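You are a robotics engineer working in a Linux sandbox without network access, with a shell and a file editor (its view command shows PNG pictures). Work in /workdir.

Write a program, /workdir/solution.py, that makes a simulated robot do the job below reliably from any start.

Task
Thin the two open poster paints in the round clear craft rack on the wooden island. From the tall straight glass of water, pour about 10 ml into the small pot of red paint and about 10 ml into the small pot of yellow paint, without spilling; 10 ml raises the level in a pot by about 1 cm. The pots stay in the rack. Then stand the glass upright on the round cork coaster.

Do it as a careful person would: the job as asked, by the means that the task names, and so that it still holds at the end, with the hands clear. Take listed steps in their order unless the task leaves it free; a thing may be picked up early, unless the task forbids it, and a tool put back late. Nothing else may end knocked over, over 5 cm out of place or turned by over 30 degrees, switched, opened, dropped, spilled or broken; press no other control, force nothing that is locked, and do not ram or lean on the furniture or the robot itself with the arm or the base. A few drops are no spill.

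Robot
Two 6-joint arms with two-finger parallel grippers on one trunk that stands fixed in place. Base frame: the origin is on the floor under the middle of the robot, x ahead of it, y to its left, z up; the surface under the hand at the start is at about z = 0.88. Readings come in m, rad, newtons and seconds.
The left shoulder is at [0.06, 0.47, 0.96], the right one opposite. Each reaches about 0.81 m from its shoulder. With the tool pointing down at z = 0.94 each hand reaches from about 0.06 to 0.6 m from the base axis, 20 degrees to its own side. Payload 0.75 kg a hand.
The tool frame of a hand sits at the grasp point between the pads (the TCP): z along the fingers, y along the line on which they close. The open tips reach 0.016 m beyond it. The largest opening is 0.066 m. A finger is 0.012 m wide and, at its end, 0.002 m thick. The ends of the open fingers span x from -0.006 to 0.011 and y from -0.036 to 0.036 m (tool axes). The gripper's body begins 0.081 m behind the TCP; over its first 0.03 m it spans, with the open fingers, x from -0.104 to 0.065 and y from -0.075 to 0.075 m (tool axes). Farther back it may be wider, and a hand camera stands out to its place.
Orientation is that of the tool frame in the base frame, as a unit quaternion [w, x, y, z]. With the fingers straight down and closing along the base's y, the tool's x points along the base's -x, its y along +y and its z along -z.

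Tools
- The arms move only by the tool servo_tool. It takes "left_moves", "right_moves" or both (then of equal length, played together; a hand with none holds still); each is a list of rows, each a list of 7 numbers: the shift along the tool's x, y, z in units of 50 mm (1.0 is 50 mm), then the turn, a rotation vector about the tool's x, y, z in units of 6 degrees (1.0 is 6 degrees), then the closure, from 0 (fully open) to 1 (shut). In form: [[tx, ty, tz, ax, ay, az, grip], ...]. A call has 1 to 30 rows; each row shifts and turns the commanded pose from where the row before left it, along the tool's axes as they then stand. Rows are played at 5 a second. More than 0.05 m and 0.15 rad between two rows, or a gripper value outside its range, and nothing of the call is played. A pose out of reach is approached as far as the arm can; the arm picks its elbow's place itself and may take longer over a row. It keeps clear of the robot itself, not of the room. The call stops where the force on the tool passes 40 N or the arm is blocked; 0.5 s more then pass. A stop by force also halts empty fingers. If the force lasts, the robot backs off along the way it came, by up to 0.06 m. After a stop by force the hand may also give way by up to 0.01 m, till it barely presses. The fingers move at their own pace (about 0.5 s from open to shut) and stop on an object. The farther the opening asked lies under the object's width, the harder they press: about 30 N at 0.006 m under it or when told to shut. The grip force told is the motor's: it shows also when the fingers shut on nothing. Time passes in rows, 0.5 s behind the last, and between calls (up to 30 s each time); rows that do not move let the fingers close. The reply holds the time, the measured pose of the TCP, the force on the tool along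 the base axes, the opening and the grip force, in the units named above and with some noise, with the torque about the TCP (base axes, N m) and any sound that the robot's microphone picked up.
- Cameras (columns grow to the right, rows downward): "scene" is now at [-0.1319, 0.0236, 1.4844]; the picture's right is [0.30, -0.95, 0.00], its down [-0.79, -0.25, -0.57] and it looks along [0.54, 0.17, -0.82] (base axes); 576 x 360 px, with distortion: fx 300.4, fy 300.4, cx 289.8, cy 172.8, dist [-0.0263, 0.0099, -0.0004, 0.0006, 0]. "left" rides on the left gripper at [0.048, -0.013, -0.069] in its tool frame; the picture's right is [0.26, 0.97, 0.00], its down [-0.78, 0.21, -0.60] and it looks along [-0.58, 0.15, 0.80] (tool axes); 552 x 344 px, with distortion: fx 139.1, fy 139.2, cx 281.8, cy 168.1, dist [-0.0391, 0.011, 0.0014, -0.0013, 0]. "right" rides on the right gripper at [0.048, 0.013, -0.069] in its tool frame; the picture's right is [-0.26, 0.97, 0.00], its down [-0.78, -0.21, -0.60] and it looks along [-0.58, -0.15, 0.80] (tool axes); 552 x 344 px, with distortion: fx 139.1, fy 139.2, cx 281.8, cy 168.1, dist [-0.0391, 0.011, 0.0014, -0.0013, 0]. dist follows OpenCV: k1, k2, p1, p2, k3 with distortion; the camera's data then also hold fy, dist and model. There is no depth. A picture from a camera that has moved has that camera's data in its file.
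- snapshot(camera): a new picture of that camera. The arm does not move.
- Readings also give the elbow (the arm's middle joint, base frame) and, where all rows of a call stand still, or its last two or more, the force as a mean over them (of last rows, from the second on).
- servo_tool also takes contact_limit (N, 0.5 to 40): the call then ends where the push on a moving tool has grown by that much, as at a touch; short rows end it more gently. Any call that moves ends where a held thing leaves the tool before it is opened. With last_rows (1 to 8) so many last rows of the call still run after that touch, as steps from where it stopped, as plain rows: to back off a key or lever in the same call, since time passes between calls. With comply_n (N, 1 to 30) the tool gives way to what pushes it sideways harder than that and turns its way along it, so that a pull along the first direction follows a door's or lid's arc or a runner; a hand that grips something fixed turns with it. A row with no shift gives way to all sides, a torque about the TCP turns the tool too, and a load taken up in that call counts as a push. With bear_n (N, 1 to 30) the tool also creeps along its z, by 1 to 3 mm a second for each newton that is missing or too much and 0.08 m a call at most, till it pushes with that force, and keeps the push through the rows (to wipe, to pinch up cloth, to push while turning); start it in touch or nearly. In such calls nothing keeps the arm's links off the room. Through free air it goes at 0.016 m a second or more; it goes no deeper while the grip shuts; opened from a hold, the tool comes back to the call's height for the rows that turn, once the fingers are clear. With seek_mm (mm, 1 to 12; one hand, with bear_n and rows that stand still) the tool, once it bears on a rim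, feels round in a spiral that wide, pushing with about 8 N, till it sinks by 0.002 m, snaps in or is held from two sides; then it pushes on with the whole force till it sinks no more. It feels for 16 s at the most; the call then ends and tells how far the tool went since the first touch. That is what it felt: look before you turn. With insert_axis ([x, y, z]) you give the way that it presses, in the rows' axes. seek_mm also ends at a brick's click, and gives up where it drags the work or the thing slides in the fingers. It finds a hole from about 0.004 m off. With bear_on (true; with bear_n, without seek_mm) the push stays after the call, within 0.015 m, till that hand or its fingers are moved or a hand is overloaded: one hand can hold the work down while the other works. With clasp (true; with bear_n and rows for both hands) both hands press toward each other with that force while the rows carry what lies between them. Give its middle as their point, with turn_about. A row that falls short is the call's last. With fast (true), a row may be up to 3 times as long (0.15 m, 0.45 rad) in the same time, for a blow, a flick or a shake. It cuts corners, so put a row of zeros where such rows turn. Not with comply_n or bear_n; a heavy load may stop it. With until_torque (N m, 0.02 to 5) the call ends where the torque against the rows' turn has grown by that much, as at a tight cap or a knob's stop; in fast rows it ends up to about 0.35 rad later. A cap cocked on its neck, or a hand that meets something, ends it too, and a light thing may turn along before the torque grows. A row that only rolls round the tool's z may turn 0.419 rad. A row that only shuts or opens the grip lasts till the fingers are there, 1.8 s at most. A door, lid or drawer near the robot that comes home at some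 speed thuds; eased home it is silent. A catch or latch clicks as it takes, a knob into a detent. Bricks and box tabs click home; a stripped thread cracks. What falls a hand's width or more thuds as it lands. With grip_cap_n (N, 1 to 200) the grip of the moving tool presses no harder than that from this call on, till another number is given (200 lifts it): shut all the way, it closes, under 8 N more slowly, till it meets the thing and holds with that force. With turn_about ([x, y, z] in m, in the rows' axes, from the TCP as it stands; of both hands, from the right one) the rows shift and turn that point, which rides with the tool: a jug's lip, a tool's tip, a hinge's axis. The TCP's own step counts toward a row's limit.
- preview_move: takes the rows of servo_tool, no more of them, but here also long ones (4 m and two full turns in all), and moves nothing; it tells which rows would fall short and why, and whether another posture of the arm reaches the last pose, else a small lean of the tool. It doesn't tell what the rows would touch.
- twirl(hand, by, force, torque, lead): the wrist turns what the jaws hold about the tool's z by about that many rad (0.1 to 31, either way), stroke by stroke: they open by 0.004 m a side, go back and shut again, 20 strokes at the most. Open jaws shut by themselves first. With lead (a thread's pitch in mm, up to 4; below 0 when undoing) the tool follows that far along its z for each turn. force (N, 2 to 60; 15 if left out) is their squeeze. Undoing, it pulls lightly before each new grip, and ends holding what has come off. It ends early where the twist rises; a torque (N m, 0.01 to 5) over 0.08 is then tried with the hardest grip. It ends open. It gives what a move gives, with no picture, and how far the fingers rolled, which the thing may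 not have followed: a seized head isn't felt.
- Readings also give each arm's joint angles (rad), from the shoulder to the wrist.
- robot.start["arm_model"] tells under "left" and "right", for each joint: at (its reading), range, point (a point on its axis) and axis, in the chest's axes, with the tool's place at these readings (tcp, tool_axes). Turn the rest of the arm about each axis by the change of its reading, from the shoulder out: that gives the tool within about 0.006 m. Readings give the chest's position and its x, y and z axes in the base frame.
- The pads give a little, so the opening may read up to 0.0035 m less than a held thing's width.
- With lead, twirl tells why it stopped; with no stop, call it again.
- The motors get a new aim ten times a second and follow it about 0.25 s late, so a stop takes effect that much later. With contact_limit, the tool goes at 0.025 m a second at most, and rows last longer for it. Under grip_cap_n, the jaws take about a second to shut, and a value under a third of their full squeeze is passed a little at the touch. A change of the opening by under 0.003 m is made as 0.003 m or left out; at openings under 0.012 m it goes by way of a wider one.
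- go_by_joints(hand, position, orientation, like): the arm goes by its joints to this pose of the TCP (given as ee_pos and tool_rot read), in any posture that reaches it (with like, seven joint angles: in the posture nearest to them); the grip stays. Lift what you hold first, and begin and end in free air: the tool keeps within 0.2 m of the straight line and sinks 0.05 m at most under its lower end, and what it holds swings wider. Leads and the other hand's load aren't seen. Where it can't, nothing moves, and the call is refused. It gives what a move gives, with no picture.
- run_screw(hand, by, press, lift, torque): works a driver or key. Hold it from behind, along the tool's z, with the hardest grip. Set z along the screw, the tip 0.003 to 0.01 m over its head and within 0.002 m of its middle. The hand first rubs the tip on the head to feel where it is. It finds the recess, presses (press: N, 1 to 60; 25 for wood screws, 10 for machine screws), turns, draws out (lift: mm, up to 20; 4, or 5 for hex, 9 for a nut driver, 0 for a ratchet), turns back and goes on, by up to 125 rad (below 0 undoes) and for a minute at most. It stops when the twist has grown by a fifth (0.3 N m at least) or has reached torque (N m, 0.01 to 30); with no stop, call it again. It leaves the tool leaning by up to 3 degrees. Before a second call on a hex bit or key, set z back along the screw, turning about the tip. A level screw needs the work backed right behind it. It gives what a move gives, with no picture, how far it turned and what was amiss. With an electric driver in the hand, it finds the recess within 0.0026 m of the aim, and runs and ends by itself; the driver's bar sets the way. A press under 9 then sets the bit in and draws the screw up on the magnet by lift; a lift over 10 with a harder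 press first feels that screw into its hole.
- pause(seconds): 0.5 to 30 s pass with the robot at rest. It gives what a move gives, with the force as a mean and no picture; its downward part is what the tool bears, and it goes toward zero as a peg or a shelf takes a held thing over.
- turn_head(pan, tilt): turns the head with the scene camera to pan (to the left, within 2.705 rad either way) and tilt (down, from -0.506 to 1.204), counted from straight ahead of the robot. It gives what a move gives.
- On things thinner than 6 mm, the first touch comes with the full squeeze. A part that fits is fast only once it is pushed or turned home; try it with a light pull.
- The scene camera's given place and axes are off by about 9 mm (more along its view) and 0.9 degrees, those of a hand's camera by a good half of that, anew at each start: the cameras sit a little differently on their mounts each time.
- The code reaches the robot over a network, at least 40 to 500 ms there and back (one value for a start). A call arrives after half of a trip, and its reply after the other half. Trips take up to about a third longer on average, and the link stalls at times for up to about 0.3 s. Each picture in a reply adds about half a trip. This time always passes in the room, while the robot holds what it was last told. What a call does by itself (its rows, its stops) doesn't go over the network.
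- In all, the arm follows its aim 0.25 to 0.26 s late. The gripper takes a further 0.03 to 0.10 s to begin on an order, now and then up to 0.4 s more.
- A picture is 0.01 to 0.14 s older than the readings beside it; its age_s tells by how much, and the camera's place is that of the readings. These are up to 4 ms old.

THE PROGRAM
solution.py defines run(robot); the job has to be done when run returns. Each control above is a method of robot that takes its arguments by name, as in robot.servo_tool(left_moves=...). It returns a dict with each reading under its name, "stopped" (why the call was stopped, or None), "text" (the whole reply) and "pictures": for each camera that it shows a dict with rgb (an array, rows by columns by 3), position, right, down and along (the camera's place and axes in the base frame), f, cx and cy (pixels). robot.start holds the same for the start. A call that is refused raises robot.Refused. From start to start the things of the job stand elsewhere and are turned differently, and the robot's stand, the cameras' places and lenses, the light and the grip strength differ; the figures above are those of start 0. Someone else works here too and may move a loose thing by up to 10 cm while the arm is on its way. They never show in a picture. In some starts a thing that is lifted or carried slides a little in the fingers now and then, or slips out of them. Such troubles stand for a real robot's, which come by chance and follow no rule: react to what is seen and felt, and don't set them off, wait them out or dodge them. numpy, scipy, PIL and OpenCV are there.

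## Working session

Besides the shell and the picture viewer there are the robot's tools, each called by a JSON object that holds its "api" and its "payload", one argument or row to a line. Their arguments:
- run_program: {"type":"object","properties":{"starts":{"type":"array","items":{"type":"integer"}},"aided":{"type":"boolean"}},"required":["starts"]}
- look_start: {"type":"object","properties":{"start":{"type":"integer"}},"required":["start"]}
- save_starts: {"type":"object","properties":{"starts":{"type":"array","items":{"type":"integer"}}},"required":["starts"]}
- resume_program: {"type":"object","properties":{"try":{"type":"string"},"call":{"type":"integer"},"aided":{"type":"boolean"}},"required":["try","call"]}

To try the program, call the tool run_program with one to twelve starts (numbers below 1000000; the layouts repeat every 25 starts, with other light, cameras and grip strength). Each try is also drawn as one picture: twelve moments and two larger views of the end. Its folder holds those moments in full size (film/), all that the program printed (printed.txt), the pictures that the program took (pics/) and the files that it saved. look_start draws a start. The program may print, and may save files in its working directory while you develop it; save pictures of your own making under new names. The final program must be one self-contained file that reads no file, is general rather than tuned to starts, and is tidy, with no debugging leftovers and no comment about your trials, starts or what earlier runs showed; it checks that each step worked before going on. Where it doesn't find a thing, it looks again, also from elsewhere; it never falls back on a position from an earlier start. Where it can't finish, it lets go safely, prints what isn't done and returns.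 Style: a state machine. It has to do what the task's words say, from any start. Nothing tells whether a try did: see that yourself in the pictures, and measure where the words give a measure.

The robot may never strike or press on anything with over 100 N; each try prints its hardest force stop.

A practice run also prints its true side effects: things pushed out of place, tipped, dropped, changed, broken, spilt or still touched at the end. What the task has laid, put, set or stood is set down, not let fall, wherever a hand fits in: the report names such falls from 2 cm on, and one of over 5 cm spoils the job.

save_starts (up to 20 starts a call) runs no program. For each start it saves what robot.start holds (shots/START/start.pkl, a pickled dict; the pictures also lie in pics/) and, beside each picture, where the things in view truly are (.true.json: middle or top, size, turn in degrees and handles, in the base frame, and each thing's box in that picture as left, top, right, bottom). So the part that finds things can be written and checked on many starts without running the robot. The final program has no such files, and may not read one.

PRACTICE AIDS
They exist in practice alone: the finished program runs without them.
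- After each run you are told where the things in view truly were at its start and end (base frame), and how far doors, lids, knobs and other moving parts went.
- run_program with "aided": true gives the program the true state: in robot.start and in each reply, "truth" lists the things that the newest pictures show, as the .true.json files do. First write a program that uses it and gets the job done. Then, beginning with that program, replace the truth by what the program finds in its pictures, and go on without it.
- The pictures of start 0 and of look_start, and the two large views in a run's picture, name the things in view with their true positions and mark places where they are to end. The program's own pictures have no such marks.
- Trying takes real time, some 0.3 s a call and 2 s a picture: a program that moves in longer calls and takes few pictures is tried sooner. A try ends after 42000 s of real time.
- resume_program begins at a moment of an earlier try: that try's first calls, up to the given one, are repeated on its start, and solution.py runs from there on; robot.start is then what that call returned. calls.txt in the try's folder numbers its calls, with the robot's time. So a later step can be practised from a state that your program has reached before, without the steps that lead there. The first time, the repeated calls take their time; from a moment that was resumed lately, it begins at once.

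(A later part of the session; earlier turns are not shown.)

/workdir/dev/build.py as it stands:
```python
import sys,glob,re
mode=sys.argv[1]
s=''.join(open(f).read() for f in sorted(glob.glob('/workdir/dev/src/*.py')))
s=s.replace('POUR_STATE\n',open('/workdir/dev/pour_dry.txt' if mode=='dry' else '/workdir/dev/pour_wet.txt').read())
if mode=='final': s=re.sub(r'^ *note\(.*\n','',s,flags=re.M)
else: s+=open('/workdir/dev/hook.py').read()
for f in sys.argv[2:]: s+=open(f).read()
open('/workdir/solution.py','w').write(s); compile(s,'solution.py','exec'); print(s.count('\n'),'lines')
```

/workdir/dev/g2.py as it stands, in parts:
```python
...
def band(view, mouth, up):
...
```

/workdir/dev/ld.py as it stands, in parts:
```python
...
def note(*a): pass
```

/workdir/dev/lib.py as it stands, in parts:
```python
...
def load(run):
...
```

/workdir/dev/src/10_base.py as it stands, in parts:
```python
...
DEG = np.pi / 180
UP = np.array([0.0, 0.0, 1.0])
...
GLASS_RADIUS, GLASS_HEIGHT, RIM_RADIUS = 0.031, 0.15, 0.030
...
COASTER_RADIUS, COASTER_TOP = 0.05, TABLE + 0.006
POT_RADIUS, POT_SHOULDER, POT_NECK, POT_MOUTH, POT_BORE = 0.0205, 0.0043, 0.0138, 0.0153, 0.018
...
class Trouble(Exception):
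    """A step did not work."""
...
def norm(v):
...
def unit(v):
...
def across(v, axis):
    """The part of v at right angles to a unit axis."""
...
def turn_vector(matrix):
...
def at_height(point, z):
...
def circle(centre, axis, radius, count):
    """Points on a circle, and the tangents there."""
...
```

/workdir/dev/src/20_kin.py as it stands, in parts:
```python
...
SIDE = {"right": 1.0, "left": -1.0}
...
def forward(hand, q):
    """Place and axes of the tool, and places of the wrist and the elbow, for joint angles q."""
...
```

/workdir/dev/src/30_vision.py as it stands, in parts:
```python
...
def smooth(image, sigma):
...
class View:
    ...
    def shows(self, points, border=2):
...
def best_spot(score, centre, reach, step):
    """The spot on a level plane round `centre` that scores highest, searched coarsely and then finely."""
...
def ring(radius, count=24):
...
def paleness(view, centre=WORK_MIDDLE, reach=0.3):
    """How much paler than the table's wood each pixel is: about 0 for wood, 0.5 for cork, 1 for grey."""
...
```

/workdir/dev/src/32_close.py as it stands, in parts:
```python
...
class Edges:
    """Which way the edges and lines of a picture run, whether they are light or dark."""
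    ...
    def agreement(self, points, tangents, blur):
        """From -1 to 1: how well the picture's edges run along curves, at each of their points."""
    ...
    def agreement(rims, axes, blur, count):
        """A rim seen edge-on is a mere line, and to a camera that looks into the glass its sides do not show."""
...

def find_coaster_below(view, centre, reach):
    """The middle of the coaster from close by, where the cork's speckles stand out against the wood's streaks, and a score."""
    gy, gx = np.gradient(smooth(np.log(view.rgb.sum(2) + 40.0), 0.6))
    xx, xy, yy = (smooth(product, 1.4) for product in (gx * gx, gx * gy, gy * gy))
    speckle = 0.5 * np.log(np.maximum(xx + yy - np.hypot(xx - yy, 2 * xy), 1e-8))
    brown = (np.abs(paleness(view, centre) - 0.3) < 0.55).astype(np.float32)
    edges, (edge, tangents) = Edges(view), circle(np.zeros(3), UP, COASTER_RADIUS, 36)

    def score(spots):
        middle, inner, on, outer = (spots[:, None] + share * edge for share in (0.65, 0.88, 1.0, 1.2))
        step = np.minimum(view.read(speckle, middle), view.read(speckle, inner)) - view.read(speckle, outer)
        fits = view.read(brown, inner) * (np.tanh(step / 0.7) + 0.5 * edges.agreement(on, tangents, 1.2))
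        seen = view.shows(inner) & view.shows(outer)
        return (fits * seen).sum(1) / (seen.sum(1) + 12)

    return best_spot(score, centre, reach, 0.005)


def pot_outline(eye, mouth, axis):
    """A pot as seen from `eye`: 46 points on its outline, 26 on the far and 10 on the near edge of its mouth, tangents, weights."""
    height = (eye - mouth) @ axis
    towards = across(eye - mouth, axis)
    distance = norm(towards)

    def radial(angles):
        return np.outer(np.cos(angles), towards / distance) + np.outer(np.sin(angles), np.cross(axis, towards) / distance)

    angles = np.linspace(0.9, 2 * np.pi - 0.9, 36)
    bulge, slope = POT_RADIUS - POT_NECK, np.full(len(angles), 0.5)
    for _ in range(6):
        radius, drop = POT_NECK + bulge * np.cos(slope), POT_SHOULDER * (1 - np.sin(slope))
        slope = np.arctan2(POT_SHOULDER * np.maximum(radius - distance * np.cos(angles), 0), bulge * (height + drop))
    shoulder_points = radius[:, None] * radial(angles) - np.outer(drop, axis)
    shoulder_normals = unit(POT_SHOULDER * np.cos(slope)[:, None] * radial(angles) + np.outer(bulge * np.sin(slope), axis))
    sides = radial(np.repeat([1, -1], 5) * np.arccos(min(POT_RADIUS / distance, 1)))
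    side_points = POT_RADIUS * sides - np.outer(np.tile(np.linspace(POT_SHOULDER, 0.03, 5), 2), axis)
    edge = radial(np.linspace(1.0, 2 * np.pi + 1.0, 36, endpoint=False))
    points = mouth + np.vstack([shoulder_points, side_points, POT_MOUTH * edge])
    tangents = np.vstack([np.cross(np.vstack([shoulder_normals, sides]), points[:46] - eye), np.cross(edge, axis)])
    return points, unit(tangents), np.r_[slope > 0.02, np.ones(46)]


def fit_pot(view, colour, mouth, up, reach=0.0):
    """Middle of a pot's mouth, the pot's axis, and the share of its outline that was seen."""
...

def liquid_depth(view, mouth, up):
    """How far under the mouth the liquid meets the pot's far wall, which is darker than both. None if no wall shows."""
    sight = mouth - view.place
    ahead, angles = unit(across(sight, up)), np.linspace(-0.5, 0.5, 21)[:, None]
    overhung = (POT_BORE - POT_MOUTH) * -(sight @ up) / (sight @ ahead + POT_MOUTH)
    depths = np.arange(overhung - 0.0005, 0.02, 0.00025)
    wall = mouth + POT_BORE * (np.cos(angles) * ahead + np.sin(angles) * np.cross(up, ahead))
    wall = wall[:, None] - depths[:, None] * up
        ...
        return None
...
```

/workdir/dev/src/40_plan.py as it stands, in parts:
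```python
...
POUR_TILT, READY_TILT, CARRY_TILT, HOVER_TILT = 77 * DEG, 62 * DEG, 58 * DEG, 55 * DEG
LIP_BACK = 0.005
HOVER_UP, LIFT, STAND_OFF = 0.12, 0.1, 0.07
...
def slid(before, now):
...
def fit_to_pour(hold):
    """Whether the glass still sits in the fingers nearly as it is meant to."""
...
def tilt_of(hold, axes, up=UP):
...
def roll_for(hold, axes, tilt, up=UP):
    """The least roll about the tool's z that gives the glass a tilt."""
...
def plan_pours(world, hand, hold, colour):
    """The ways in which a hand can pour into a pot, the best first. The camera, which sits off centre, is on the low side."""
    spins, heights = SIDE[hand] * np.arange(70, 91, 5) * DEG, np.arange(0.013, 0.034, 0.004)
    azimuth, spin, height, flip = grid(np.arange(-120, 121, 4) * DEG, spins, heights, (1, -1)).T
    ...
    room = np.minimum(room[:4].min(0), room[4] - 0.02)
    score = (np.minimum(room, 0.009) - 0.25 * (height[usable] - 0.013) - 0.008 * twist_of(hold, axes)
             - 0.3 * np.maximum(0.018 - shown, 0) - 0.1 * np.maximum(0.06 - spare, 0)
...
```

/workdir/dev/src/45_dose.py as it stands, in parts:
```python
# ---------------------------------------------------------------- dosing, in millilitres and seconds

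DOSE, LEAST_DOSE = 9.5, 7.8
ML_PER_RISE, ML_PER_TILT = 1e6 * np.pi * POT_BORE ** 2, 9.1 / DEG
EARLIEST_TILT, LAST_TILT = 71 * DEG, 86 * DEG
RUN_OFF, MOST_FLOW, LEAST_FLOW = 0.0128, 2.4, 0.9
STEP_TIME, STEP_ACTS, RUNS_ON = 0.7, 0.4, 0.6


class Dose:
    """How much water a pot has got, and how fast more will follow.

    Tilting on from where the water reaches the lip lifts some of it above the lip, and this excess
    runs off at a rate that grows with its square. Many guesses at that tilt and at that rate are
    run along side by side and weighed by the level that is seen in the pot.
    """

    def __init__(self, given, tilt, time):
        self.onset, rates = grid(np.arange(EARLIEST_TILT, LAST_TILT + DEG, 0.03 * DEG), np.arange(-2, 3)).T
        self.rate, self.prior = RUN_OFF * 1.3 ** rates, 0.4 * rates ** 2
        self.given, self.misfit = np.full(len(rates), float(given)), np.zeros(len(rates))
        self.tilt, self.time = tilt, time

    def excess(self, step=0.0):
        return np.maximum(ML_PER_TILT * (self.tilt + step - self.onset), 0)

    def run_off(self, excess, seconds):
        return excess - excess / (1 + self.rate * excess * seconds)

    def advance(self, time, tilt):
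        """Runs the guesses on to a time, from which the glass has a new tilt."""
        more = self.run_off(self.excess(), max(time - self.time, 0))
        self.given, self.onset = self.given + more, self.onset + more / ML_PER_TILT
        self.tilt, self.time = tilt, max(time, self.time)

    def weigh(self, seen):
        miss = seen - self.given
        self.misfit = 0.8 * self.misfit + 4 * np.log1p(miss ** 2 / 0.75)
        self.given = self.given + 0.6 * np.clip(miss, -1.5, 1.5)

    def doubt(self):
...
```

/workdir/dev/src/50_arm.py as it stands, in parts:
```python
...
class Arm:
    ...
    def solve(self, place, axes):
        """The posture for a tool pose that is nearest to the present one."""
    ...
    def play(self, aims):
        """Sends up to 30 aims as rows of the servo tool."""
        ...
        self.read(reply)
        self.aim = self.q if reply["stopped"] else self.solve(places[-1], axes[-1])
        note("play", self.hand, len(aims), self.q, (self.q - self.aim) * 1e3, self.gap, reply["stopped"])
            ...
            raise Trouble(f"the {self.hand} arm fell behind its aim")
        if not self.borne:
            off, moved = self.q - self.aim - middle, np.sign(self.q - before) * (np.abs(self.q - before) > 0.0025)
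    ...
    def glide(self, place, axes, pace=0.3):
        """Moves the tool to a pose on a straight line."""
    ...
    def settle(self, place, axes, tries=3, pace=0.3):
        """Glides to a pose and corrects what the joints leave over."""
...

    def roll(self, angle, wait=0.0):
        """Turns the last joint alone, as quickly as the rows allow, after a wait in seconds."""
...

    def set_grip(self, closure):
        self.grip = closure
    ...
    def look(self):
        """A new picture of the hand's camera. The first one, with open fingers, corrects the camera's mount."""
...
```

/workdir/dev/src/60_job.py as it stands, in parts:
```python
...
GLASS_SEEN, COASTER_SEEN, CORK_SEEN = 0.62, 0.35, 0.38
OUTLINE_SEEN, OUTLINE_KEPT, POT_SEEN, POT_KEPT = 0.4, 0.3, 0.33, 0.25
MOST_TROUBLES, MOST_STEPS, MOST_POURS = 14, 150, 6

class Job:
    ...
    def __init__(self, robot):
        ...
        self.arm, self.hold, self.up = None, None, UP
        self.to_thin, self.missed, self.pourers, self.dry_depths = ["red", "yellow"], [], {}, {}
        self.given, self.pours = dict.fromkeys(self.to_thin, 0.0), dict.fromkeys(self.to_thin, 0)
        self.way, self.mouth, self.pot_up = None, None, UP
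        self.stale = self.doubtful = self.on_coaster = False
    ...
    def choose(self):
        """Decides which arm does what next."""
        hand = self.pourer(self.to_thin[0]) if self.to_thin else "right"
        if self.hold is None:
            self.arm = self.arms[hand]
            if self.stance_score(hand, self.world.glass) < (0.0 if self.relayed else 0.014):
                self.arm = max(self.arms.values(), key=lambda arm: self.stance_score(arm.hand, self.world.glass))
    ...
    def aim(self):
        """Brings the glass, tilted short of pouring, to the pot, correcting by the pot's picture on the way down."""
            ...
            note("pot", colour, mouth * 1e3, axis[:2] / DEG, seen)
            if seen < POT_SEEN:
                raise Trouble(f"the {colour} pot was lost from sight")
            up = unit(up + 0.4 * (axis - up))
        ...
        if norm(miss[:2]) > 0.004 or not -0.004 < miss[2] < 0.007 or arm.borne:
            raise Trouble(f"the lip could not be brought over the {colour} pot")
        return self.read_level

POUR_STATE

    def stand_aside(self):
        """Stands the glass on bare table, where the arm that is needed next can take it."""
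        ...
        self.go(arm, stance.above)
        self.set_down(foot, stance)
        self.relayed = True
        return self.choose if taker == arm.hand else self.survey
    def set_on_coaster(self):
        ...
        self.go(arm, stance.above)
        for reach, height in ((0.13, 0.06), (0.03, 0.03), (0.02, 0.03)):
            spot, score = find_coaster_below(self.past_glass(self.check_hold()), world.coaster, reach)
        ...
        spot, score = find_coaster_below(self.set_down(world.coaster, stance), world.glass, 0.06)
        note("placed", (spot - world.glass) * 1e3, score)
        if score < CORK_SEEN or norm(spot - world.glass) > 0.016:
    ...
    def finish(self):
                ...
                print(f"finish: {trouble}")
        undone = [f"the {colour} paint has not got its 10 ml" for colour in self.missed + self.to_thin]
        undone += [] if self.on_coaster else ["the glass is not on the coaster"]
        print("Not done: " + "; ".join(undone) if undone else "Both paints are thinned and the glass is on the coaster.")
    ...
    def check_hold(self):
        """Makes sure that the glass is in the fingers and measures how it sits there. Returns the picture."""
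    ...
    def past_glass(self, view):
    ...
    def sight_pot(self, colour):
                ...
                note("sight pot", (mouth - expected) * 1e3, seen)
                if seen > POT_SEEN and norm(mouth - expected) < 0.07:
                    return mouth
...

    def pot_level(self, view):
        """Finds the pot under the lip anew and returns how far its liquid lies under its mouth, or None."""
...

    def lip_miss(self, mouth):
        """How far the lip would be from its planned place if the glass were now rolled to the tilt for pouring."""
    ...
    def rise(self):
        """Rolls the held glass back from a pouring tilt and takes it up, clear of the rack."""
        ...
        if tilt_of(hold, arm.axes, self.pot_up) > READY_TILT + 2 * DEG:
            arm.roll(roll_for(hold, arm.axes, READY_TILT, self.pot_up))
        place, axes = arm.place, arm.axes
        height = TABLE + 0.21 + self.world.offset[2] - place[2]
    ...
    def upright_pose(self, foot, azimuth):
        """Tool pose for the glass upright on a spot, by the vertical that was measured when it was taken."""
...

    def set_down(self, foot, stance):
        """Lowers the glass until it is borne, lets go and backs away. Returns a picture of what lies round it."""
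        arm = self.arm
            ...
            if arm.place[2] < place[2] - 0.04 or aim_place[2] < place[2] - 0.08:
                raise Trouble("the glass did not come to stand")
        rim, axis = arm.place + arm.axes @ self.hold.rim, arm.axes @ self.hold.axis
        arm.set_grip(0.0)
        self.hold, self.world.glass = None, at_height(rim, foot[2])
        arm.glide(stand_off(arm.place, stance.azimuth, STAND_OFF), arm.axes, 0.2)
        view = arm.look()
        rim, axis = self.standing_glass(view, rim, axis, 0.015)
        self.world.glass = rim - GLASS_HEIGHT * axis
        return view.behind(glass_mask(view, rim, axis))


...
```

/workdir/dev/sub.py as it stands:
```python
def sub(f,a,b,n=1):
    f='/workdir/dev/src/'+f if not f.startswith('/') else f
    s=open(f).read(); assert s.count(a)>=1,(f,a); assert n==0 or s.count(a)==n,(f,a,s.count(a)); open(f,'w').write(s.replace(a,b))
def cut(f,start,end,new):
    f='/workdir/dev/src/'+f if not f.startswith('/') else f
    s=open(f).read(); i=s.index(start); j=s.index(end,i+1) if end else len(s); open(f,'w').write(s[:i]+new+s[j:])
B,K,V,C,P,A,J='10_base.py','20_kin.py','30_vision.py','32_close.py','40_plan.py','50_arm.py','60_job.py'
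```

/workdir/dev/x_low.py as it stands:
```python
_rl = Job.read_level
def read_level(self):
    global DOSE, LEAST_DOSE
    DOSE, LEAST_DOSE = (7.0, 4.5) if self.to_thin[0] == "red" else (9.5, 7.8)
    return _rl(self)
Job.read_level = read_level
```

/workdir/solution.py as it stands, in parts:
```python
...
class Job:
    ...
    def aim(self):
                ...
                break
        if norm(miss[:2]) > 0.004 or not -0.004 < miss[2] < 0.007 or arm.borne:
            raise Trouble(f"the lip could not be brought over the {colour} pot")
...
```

```bash
cd /workdir; cp -r dev/src dev/src_ctx7; cat > /tmp/e.py <<'E'
exec(open('/workdir/dev/sub.py').read())
cut(C,'def liquid_depth(',None,'''Level = namedtuple("Level", "depth limit shade")
Level.__doc__ = "How far under a pot's mouth the liquid lies, the least depth that can be seen, and how light the wall is."


def read_wall(view, mouth, up, dry=None):
    """The level in a pot, which is where the dark band of its far wall ends. None if that wall is hidden.

    A nearly full pot shows no band: the shade along its liquid's edge is lighter than the `dry` pot's wall.
    """
    sight = mouth - view.place
    ahead, angles = unit(across(sight, up)), np.linspace(-0.5, 0.5, 21)[:, None]
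    limit = (POT_BORE - POT_MOUTH) * -(sight @ up) / (sight @ ahead + POT_MOUTH)
    depths = np.arange(limit - 0.0005, 0.017, 0.0001)
    wall = mouth + POT_BORE * (np.cos(angles) * ahead + np.sin(angles) * np.cross(up, ahead))
    wall = wall[:, None] - depths[:, None] * up
    wall = wall[view.shows(wall[:, len(depths) // 3])]
    if len(wall) < 7:
        return None
    light = np.percentile(view.read(smooth(np.log(view.rgb.sum(2) + 40.0), 0.4), wall), 40, axis=0)
    shade = np.minimum.accumulate(light)
    end = np.argmax(light - shade > 0.12)
    sharp = light[end:end + 13].max() - shade[end] > 0.5
    banded = dry is None or shade[end] < dry.shade + 0.28 or sharp or depths[end] < limit + 0.002
    return Level(max(depths[end], limit) if banded else limit, limit, shade[end])


''')
cut(C,'def find_coaster_below(','def pot_outline(','''def find_coaster_below(view, centre, reach):
    """The middle of the coaster from close by, and a score.

    It is found by the cork's speckles, which stand out against the wood's streaks, and then placed by its edge.
    """
    colours = np.log(smooth(view.rgb, 0.6) + 20)
    gy, gx = np.gradient(smooth(np.log(view.rgb.sum(2) + 40.0), 0.6))
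    xx, xy, yy = (smooth(product, 1.4) for product in (gx * gx, gx * gy, gy * gy))
    speckle = 0.5 * np.log(np.maximum(xx + yy - np.hypot(xx - yy, 2 * xy), 1e-8))
    brown = (np.abs(paleness(view, centre) - 0.3) < 0.55).astype(np.float32)
    edges, (edge, tangents) = Edges(view), circle(np.zeros(3), UP, COASTER_RADIUS, 36)
    arcs = ring(COASTER_RADIUS, 96).reshape(16, 6, 3)

    def corkness(spots):
        middle, inner, on, outer = (spots[:, None] + share * edge for share in (0.65, 0.88, 1.0, 1.2))
        step = np.minimum(view.read(speckle, middle), view.read(speckle, inner)) - view.read(speckle, outer)
        fits = view.read(brown, inner) * (np.tanh(step / 0.7) + 0.5 * edges.agreement(on, tangents, 1.2))
        seen = view.shows(inner) & view.shows(outer)
        return (fits * seen).sum(1) / (seen.sum(1) + 12)

    def contrast(spots):
        inner, outer = (view.read(colours, spots[:, None, None] + share * arcs).mean(2) for share in (0.968, 1.032))
        return np.tanh(norm(inner - outer) / 0.25).sum(1)

    spot, score = best_spot(corkness, centre, reach, 0.005)
    arcs = arcs[(view.shows(spot + 0.84 * arcs) & view.shows(spot + 1.16 * arcs)).all(1)]
    return (best_spot(contrast, spot, 0.018, 0.002)[0] if len(arcs) > 2 else spot), score


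''')
open('/workdir/dev/src/45_dose.py','w').write('''# ---------------------------------------------------------------- dosing, in millilitres

DOSE, PORTION, LEAST_PORTION = 9.2, 2.2, 0.7
ML_PER_RISE = 1e6 * np.pi * POT_BORE ** 2
REST_TILT, FIRST_PEAK, LAST_PEAK = 66.5 * DEG, 72 * DEG, 86 * DEG
SEARCH_STEP, STEADY_STEP, STEP_PER_ML = 1.5 * DEG, 0.4 * DEG, 0.7 * DEG


class Dose:
    """How much water a pot has got, and how far to tip the glass for the next portion.

    A trickle scatters in drops, so the water goes in short gushes: the glass is tipped to a peak
    and straight back. The peak grows until water runs and is then set for even portions. Where
    the pot's neck hides the level, the portions are counted instead.
    """

    def __init__(self, dry):
        self.dry, self.peak = dry, FIRST_PEAK - SEARCH_STEP
        self.before = self.given = self.expected = 0.0
        self.hidden = False

    def portion(self):
        return max(self.given - self.before, 2 * LEAST_PORTION * self.hidden)

    def enough(self):
        return self.given + self.portion() / 2 > DOSE

    def read(self, level):
        self.hidden = level.depth < level.limit + 0.0007
        least = self.before + (1.0 if self.hidden else 0.5) * self.expected
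        self.given = max(ML_PER_RISE * (self.dry.depth - level.depth), least)

    def start_anew(self):
        """The glass has been moved, so its tilt is known less well than before."""
        self.before, self.expected, self.peak = self.given, 0.0, self.peak - 2 * SEARCH_STEP

    def next_tilts(self):
        """The tilts, one for each row, that tip the next portion out. It is counted at once."""
        portion = self.portion()
        if portion < LEAST_PORTION:
            self.peak, self.expected = self.peak + SEARCH_STEP, 0.0
        else:
            more = 0.0 if self.hidden else np.clip(PORTION - portion, -1.5, 1.2)
            self.peak, self.expected = self.peak + STEADY_STEP + STEP_PER_ML * more, portion + more / 2
        self.before, self.given = self.given, self.given + self.expected
        rising = np.arange(self.peak, REST_TILT, -2.1 * DEG)[::-1]
        return np.r_[rising, self.peak, max(self.peak - 6 * DEG, REST_TILT), REST_TILT]


''')
open('/workdir/dev/pour_wet.txt','w').write('''    def read_level(self):
        """With the glass rolled back, reads how much water the pot has got and decides whether it needs more."""
        colour, hold = self.to_thin[0], self.hold
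        view = self.past_glass(self.check_hold())
        if not slid(hold, self.hold):
            self.hold = hold
        self.mouth, _, seen = fit_pot(view, colour, self.mouth, self.pot_up)
        note("gauge", self.mouth * 1e3, self.pot_up[:2] / DEG, seen)
        dose = self.doses.get(colour)
        level = read_wall(view, self.mouth, self.pot_up, dose and dose.dry)
        if seen < POT_KEPT or level is None or dose is None and level.depth < level.limit + 0.003:
            raise Trouble(f"the level in the {colour} pot does not show")
        dose = self.doses.setdefault(colour, Dose(level))
        dose.read(level)
        note("cycle", colour, dose.peak / DEG, level.depth * 1e3, level.limit * 1e3, level.shade, dose.given, dose.portion(), tilt_of(self.hold, self.arm.axes, self.pot_up) / DEG, self.lip_miss(self.mouth) * 1e3)
        if dose.enough() or dose.peak > LAST_PEAK:
            self.rise()
            return self.choose
        return self.pour

    def pour(self):
        """Tips one portion into the pot, after bringing the lip back over it if the arm has sagged or the glass slid."""
        arm, colour = self.arm, self.to_thin[0]
        miss = self.lip_miss(self.mouth)
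        if norm(miss) > 0.01 or not fit_to_pour(self.hold):
            raise Trouble(f"the lip is no longer over the {colour} pot")
        if norm(miss[:2]) > 0.003 or not -0.003 < miss[2] < 0.004:
            arm.settle(arm.place - miss, arm.axes, tries=2)
            arm.relax()
        arm.roll(roll_for(self.hold, arm.axes, self.doses[colour].next_tilts(), self.pot_up))
        return self.read_level
''')
open('/workdir/dev/pour_dry.txt','w').write('''    def read_level(self):
        self.arm.look()
        note("dry", self.to_thin[0], tilt_of(self.hold, self.arm.axes, self.pot_up) / DEG, self.pot_up[:2] / DEG)
        d = self.doses[self.to_thin[0]] = Dose(None); d.given = 10
        self.rise()
        return self.choose
''')
cut(A,'    def roll(self','    def set_grip','''    def roll(self, angles):
        """Turns the last joint alone through angles, one for each row, counted from where it is."""
        self.play(self.aim + np.outer(angles, [0, 0, 0, 0, 0, SIDE[self.hand]]))

    def relax(self):
        """Sets the aims to the middle of their bands, so that the joints do not creep."""
        self.play(np.r_[(self.q - self.band(self.q)[0])[:5], self.aim[5]][None])

''')
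cut(A,'        self.aim = self.q if reply["stopped"]','        if not self.borne:','''        self.aim = self.solve(places[-1], axes[-1])
        note("play", self.hand, len(aims), self.q, (self.q - self.aim) * 1e3, self.gap, reply["stopped"])
        if reply["stopped"]:
            self.aim, self.drift = self.q, np.zeros(6)
            raise Trouble(f"the {self.hand} arm was stopped: {reply['stopped']}")
        middle, half = self.band(self.q)
        place, axes = forward(self.hand, self.aim + middle)[:2]
        if "out of reach" in reply["text"] or norm(self.place - place) > 0.06 or norm(turn_vector(self.axes.T @ axes)) > 0.2:
            self.aim = self.q - middle
            raise Trouble(f"the {self.hand} arm fell short of its aim")
''')
sub(J,'POT_SEEN, POT_KEPT = 0.4, 0.3, 0.33, 0.25','POT_SEEN, POT_KEPT = 0.4, 0.3, 0.33, 0.2')
sub(J,'MOST_TROUBLES, MOST_STEPS, MOST_POURS = 14, 150, 6','MOST_TROUBLES, MOST_STEPS = 14, 200')
cut(J,'        self.to_thin, self.missed,','        self.way, self.mouth','''        self.to_thin, self.pourers, self.doses = ["red", "yellow"], {}, {}
''')
sub(J,'''        """Decides which arm does what next."""
''','''        """Decides which arm does what next."""
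        dose = self.doses.get(self.to_thin[0]) if self.to_thin else None
        if dose and (dose.enough() or dose.peak > LAST_PEAK):
            print(f"The {self.to_thin.pop(0)} paint has got about {dose.given:.1f} ml.")
''')
sub(J,'''            if seen < POT_SEEN:
                raise Trouble(f"the {colour} pot was lost from sight")''','''            if seen < (POT_KEPT if colour in self.doses else POT_SEEN):
                raise Trouble(f"the {colour} pot was lost from sight")''')
sub(J,'if seen > POT_SEEN and norm(mouth - expected) < 0.07:','if seen > (POT_KEPT if colour in self.doses else POT_SEEN) and norm(mouth - expected) < 0.07:')
sub(J,'''            raise Trouble(f"the lip could not be brought over the {colour} pot")
''','''            raise Trouble(f"the lip could not be brought over the {colour} pot")
        if colour in self.doses:
            self.doses[colour].start_anew()
        arm.relax()
        arm.roll(np.array([0.4, 0.8, 1.0]) * roll_for(self.hold, arm.axes, REST_TILT, up))
''')
cut(J,'    def pot_level(','    def lip_miss(','''    def sight_coaster(self, reach):
        """Finds the coaster under the held glass anew."""
        spot, score = find_coaster_below(self.past_glass(self.check_hold()), self.world.coaster, reach)
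        note("coaster", spot * 1e3, score)
        if score < CORK_SEEN:
            self.stale = True
            raise Trouble("the coaster is not under the glass")
        self.world.coaster = spot

''')
sub(J,'''        undone = [f"the {colour} paint has not got its 10 ml" for colour in self.missed + self.to_thin]
''','''        undone = [f"the {colour} paint has not got its 10 ml" for colour in ("red", "yellow")
                  if colour not in self.doses or not self.doses[colour].enough()]
''')
sub(J,'''            arm.roll(roll_for(hold, arm.axes, READY_TILT, self.pot_up))
''','''            arm.roll(np.array([0.3, 0.7, 1.0]) * roll_for(hold, arm.axes, READY_TILT, self.pot_up))
''')
cut(J,'        for reach, height in ((0.13, 0.06)','        note("placed"','''        expected = world.coaster
        self.sight_coaster(0.13)
        if norm(world.coaster - expected) > 0.04:
            return self.set_on_coaster
        arm.settle(*self.upright_pose(world.coaster + 0.05 * UP, stance.azimuth), tries=1)
        self.sight_coaster(0.03)
        for last in (False, False, True):
            foot = self.lower(world.coaster, stance)
            world.coaster = at_height(world.coaster, foot[2])
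            self.sight_coaster(0.025)
            note("touch", (world.coaster - foot) * 1e3)
            if last or norm(world.coaster - foot) < 0.008:
                break
            arm.glide(arm.place + 0.03 * UP, arm.axes)
        spot, score = find_coaster_below(self.let_go(stance), world.glass, 0.06)
''')
sub(J,'''        self.set_down(foot, stance)
        self.relayed''','''        self.lower(foot, stance)
        self.let_go(stance)
        self.relayed''')
sub(J,'''                self.set_down(foot, stance)
''','''                self.lower(foot, stance)
                self.let_go(stance)
''')
sub(J,'''    def set_down(self, foot, stance):
        """Lowers the glass until it is borne, lets go and backs away. Returns a picture of what lies round it."""''','''    def lower(self, foot, stance):
        """Lowers the glass on to a spot until it is borne, and returns where its foot then is."""''')
sub(J,'''                raise Trouble("the glass did not come to stand")
        rim, axis = arm.place + arm.axes @ self.hold.rim, arm.axes @ self.hold.axis
        arm.set_grip(0.0)
        self.hold, self.world.glass = None, at_height(rim, foot[2])
''','''                raise Trouble("the glass did not come to stand")
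        return arm.place + arm.axes @ (self.hold.rim - GLASS_HEIGHT * self.hold.axis)

    def let_go(self, stance):
        """Lets go of the standing glass and backs away. Returns a picture of what lies round it."""
        arm = self.arm
        rim, axis = arm.place + arm.axes @ self.hold.rim, arm.axes @ self.hold.axis
        arm.set_grip(0.0)
        self.hold, self.world.glass = None, rim - GLASS_HEIGHT * UP
''')
sub(P,'np.arange(0.013, 0.034, 0.004)','np.arange(0.012, 0.031, 0.003)')
sub(P,'np.minimum(room, 0.009) - 0.25 * (height[usable] - 0.013)','np.minimum(room, 0.003) - 0.4 * (height[usable] - 0.012) + 0.007')
sub(P,'LIP_BACK = 0.005','LIP_BACK = 0.006')
E
python /tmp/e.py && python dev/build.py wet && cat dev/plantest.py dev/ld.py | cut -c1-260; grep -l "out of reach" runs/01[6-9]*/calls.txt; cat > /tmp/t.py <<'E'
exec(open('/workdir/dev/lib.py').read())
import glob
for r in sorted(glob.glob('/workdir/runs/01[6-9]*/log.pkl')):
    L=pickle.load(open(r,'rb'))
    for e in L:
        if e[0]=='servo_tool' and 'out of reach' in e[2]['text']: print(r[14:26],[l[:150] for l in e[2]['text'].split('\n') if 'out of reach' in l], len(list(e[1].values())[0]))
E
python /tmp/t.py | head
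```

```text
1595 lines
exec(open('/workdir/dev/ld.py').read())
for s in range(25):
    L=layout(s); w=World({c:at_height(L[c],POT_TOP) for c in('red','yellow')},0); G=at_height(L['glass'],TABLE); w.coaster=at_height(L['coaster'],COASTER_TOP)
    out=[]; t=time.time()
    for h,c in(('right','red'),('left','red'),('right','yellow')):
        P=plan_pours(w,h,USUAL_HOLD,c)
        if P:
            p=P[0]; pl,ax=pouring_pose(USUAL_HOLD,w.pots[c],p.azimuth,p.spin,p.height)
            Q=[inverse(h,pl,tilted(USUAL_HOLD,ax,t_),p.flip)[0] for t_ in (READY_TILT,POUR_TILT,POUR_TILT+4*DEG)]; room=w.clearance(h,np.array(Q),USUAL_HOLD,(c,)).min()
        out.append('%s%s '%(h[0],c[0])+('%4d %3d h%2d r%2d v%2d o%2d %4.1f'%(p.azimuth/DEG,p.spin/DEG,p.height*1e3+.1,room*1e3,past_finger(h,pl,tilted(USUAL_HOLD,ax,READY_TILT),w.pots[c])*1e3,outreach(Q[0])[1]*100,p.score*1e3) if P else ' '*29))
    for h,f in(('right',G),('left',G),('right',w.coaster)):
        S=plan_stances(w,h,USUAL_HOLD,f)
        out.append(h[0]+' '+('%4d %2d'%(S[0].azimuth/DEG,S[0].score*1e3) if S else ' '*7))
    print('%2d'%s,'|'.join(out),'%.1f'%(time.time()-t))
import sys,time,pickle,json,glob; sys.path.insert(0,'/workdir/dev')
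for _f in sorted(glob.glob('/workdir/dev/src/[1-5]*.py')): exec(open(_f).read())
from layouts import layout
np.set_printoptions(precision=1,suppress=True,linewidth=200)
def loadpic(f):
    d=json.load(open(f.replace('.png','.json'))); d['rgb']=cv2.imread(f)[...,::-1].copy(); return d
def draw(view,sets,scale=2):
    im=cv2.resize(view.rgb[...,::-1],None,fx=scale,fy=scale,interpolation=cv2.INTER_CUBIC)
    for X,c in sets:
        for u in view.project(np.atleast_2d(X)): cv2.circle(im,tuple(((u+0.5)*scale).astype(int)),1,c,-1)
    return im
def tile(ims,cols,out='/workdir/dev/s.png'):
    ims=list(ims)
    while len(ims)%cols: ims.append(ims[0]*0)
    cv2.imwrite(out,np.vstack([np.hstack(ims[i:i+cols]) for i in range(0,len(ims),cols)]))
def note(*a): pass
016_start9/l ['right hand out of reach, approached as far as the arm can: row 18 (row 18: joint 6 at its end (1 is at the shoulder); short by 0.004 m and 0.052 rad)'] 30
016_start9/l ['right hand out of reach, approached as far as the arm can: row 25 (row 25: joint 6 at its end (1 is at the shoulder); short by 0.003 m and 0.017 rad)'] 26
016_start9/l ['right hand out of reach, approached as far as the arm can: row 3 (row 3: joint 6 at its end (1 is at the shoulder); short by 0.004 m and 0.035 rad)'] 10
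016_start9/l ['right hand out of reach, approached as far as the arm can: row 1 (row 1: joint 6 at its end (1 is at the shoulder); short by 0.003 m and 0.017 rad)'] 6
016_start9/l ['right hand out of reach, approached as far as the arm can: row 5 (row 5: joint 6 at its end (1 is at the shoulder); short by 0.007 m and 0.0 rad)'] 6
016_start9/l ['right hand out of reach, approached as far as the arm can: row 1 (row 1: joint 6 at its end (1 is at the shoulder); short by 0.031 m and 0.035 rad)'] 6
016_start9/l ['right hand out of reach, approached as far as the arm can: row 1 (row 1: joint 6 at its end (1 is at the shoulder); short by 0.032 m and 0.035 rad)'] 6
016_start9/l ['right hand out of reach, approached as far as the arm can: row 1 (row 1: joint 6 at its end (1 is at the shoulder); short by 0.029 m and 0.035 rad)'] 22
016_start9/l ['right hand out of reach, approached as far as the arm can: row 1 (row 1: joint 6 at its end (1 is at the shoulder); short by 0.029 m and 0.035 rad)'] 22
016_start9/l ['right hand out of reach, approached as far as the arm can: row 1 (row 1: joint 6 at its end (1 is at the shoulder); short by 0.026 m and 0.035 rad)'] 22
```

```bash
cd /workdir; python dev/plantest.py
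```

```text
 0 rr                              |lr   -4 -70 h15 r 3 v21 o23  6.1|ry    4  75 h15 r 2 v20 o61  6.1|r   20 24|l  -10 24|r  -29 26 1.5
 1 rr                              |lr   -4 -70 h15 r 3 v21 o28  6.1|ry    4  75 h15 r 2 v20 o56  6.1|r   20 24|l        |r  -29 26 1.4
 2 rr                              |lr   -4 -70 h18 r 4 v21 o31  4.9|ry    4  75 h15 r 2 v20 o64  4.7|r   14 24|l   -5 24|r   70 26 1.0
 3 rr                              |lr   -4 -70 h15 r 3 v21 o38  6.1|ry    4  75 h15 r 2 v20 o51  6.1|r  -40 24|l        |r  -14 26 1.7
 4 rr  -96  75 h18 r 4 v20 o57  5.6|lr   -4 -70 h15 r 3 v21 o53  6.1|ry    4  75 h15 r 2 v20 o37  6.1|r   59 24|l        |r    0 26 2.5
 5 rr                              |lr   -4 -70 h15 r 3 v21 o35  6.1|ry    4  75 h15 r 2 v20 o55  6.1|r   -5 24|l  -40 24|r   59 26 1.4
 6 rr                              |lr   -4 -70 h15 r 3 v21 o42  6.1|ry    4  75 h15 r 2 v20 o57  6.1|r   20 17|l        |r  -45 26 1.4
 7 rr  -64  75 h18 r 3 v20 o65  2.9|lr   -4 -70 h15 r 3 v21 o43  6.1|ry    4  75 h15 r 2 v20 o46  6.1|r   14 24|l        |r   59 26 2.3
 8 rr  -96  75 h18 r 4 v20 o53  5.6|lr   -4 -70 h15 r 3 v21 o52  6.1|ry    4  75 h15 r 2 v20 o32  6.1|r  -20 24|l        |r   59 26 2.4
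 9 rr  -64  75 h18 r 3 v20 o66  2.3|lr   -4 -70 h15 r 3 v21 o38  6.1|ry    4  75 h15 r 2 v20 o47  6.1|r  100 24|l        |r  -45 26 2.3
10 rr                              |lr   -4 -70 h15 r 3 v21 o33  6.1|ry    4  75 h15 r 2 v20 o59  6.1|r    5 24|l   -5 24|r  -25 26 1.4
11 rr  -68  75 h18 r 3 v20 o66  2.4|lr   -4 -70 h15 r 3 v21 o48  6.1|ry    4  75 h15 r 2 v20 o47  6.1|r   95 24|l        |r   45 26 2.3
12 rr  -96  75 h18 r 4 v20 o55  5.6|lr   -4 -70 h15 r 3 v21 o49  6.1|ry    4  75 h15 r 2 v20 o35  6.1|r  -55 24|l        |r  -35 26 2.3
13 rr                              |lr   -4 -70 h15 r 3 v21 o40  6.1|ry    4  75 h15 r 2 v20 o56  6.1|r  105 24|l        |r  -20 26 1.3
14 rr  -16  70 h30 r 0 v22 o67 -8.0|lr   -4 -75 h12 r 2 v20 o43  7.5|ry    4  75 h15 r 2 v20 o51  6.1|r    0 24|l  -29 24|r   -5 26 1.8
15 rr                              |lr   -4 -70 h15 r 3 v21 o34  6.1|ry    4  75 h15 r 2 v20 o52  6.1|r   70 24|l        |r   75 26 1.8
16 rr                              |lr   -4 -70 h15 r 3 v21 o44  6.1|ry    4  75 h15 r 2 v20 o52  6.1|r  -55 24|l        |r  -20 26 1.7
17 rr                              |lr   12 -80 h24 r 2 v17 o32  3.8|ry    4  75 h15 r 2 v20 o57  6.1|r   59 24|l        |r   10 26 1.5
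18 rr  -92  75 h18 r 4 v20 o60  5.6|lr   -4 -70 h15 r 3 v21 o50  6.1|ry    4  75 h15 r 2 v20 o40  6.1|r   65 24|l        |r  -20 26 2.4
19 rr  -68  75 h18 r 3 v20 o67  1.5|lr   -4 -70 h15 r 3 v21 o49  6.1|ry    4  75 h15 r 2 v20 o48  6.1|r   75 24|l        |r   50 26 2.1
20 rr  -84  75 h18 r 4 v20 o62  5.6|lr   -4 -70 h15 r 3 v21 o47  6.1|ry    4  75 h15 r 2 v20 o42  6.1|r  -50 24|l        |r   40 26 2.2
21 rr                              |lr   -4 -70 h15 r 3 v21 o28  6.1|ry    4  75 h15 r 2 v20 o56  6.1|r   65 24|l        |r    0 26 1.4
22 rr                              |lr   20 -75 h18 r 3 v20 o21  5.6|ry    0  80 h18 r 2 v18 o60  5.8|r  115 24|l   14 24|r  -29 26 1.2
23 rr  -84  75 h18 r 4 v20 o59  5.6|lr    0 -75 h18 r 3 v20 o42  5.6|ry    4  75 h15 r 2 v20 o39  6.1|r    5 24|l        |r    5 26 2.7
24 rr                              |lr    4 -70 h18 r 2 v21 o38  4.6|ry   -4  75 h15 r 2 v20 o68 -0.8|r   -5 24|l  -14 24|r    5 26 1.0
```

```bash
cd /workdir; cat > /tmp/e.py <<'E'
exec(open('/workdir/dev/sub.py').read())
sub('45_dose.py','''        rising = np.arange(self.peak, REST_TILT, -2.1 * DEG)[::-1]
        return np.r_[rising, self.peak, max(self.peak - 6 * DEG, REST_TILT), REST_TILT]''','''        rising, falling = np.arange(self.peak, REST_TILT, -2.1 * DEG)[::-1], np.arange(self.peak, REST_TILT, -6 * DEG)
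        return np.r_[rising, falling, REST_TILT]''')
sub(J,'arm.roll(np.array([0.3, 0.7, 1.0]) * roll_for(hold, arm.axes, READY_TILT','arm.roll(np.array([0.3, 0.6, 0.85, 1.0]) * roll_for(hold, arm.axes, READY_TILT')
sub(J,'not -0.004 < miss[2] < 0.007 or arm.borne','not -0.003 < miss[2] < 0.007 or arm.borne')
E
python /tmp/e.py; python dev/build.py wet; python -m pyflakes solution.py 2>&1 | head; python - <<'E'
exec(open('/workdir/dev/ld.py').read())
d=Dose(Level(0.0105,0.003,5))
for dep in (10.5,10.4,10.4,9.9,8.5,6.4,4.3,3,3):
    d.read(Level(dep*1e-3,0.003,5)); print(dep,round(d.given,1),d.enough(),d.next_tilts()/DEG)
E
```

```text
1595 lines
python3.13: No module named pyflakes
10.5 0.0 False [67.8 69.9 72.  72.  66.5]
10.4 0.1 False [67.2 69.3 71.4 73.5 73.5 67.5 66.5]
10.4 0.1 False [66.6 68.7 70.8 72.9 75.  75.  69.  66.5]
9.9 0.6 False [68.1 70.2 72.3 74.4 76.5 76.5 70.5 66.5]
8.5 2.0 False [66.9 69.  71.1 73.2 75.3 77.4 77.4 71.4 66.5]
6.4 4.2 False [67.4 69.5 71.6 73.7 75.8 77.9 77.9 71.9 66.5]
4.3 6.3 False [67.8 69.9 72.  74.1 76.2 78.3 78.3 72.3 66.5]
3 8.5 True [68.2 70.3 72.4 74.5 76.6 78.7 78.7 72.7 66.7 66.5]
3 10.6 True [66.5 68.6 70.7 72.8 74.9 77.  79.1 79.1 73.1 67.1 66.5]
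```

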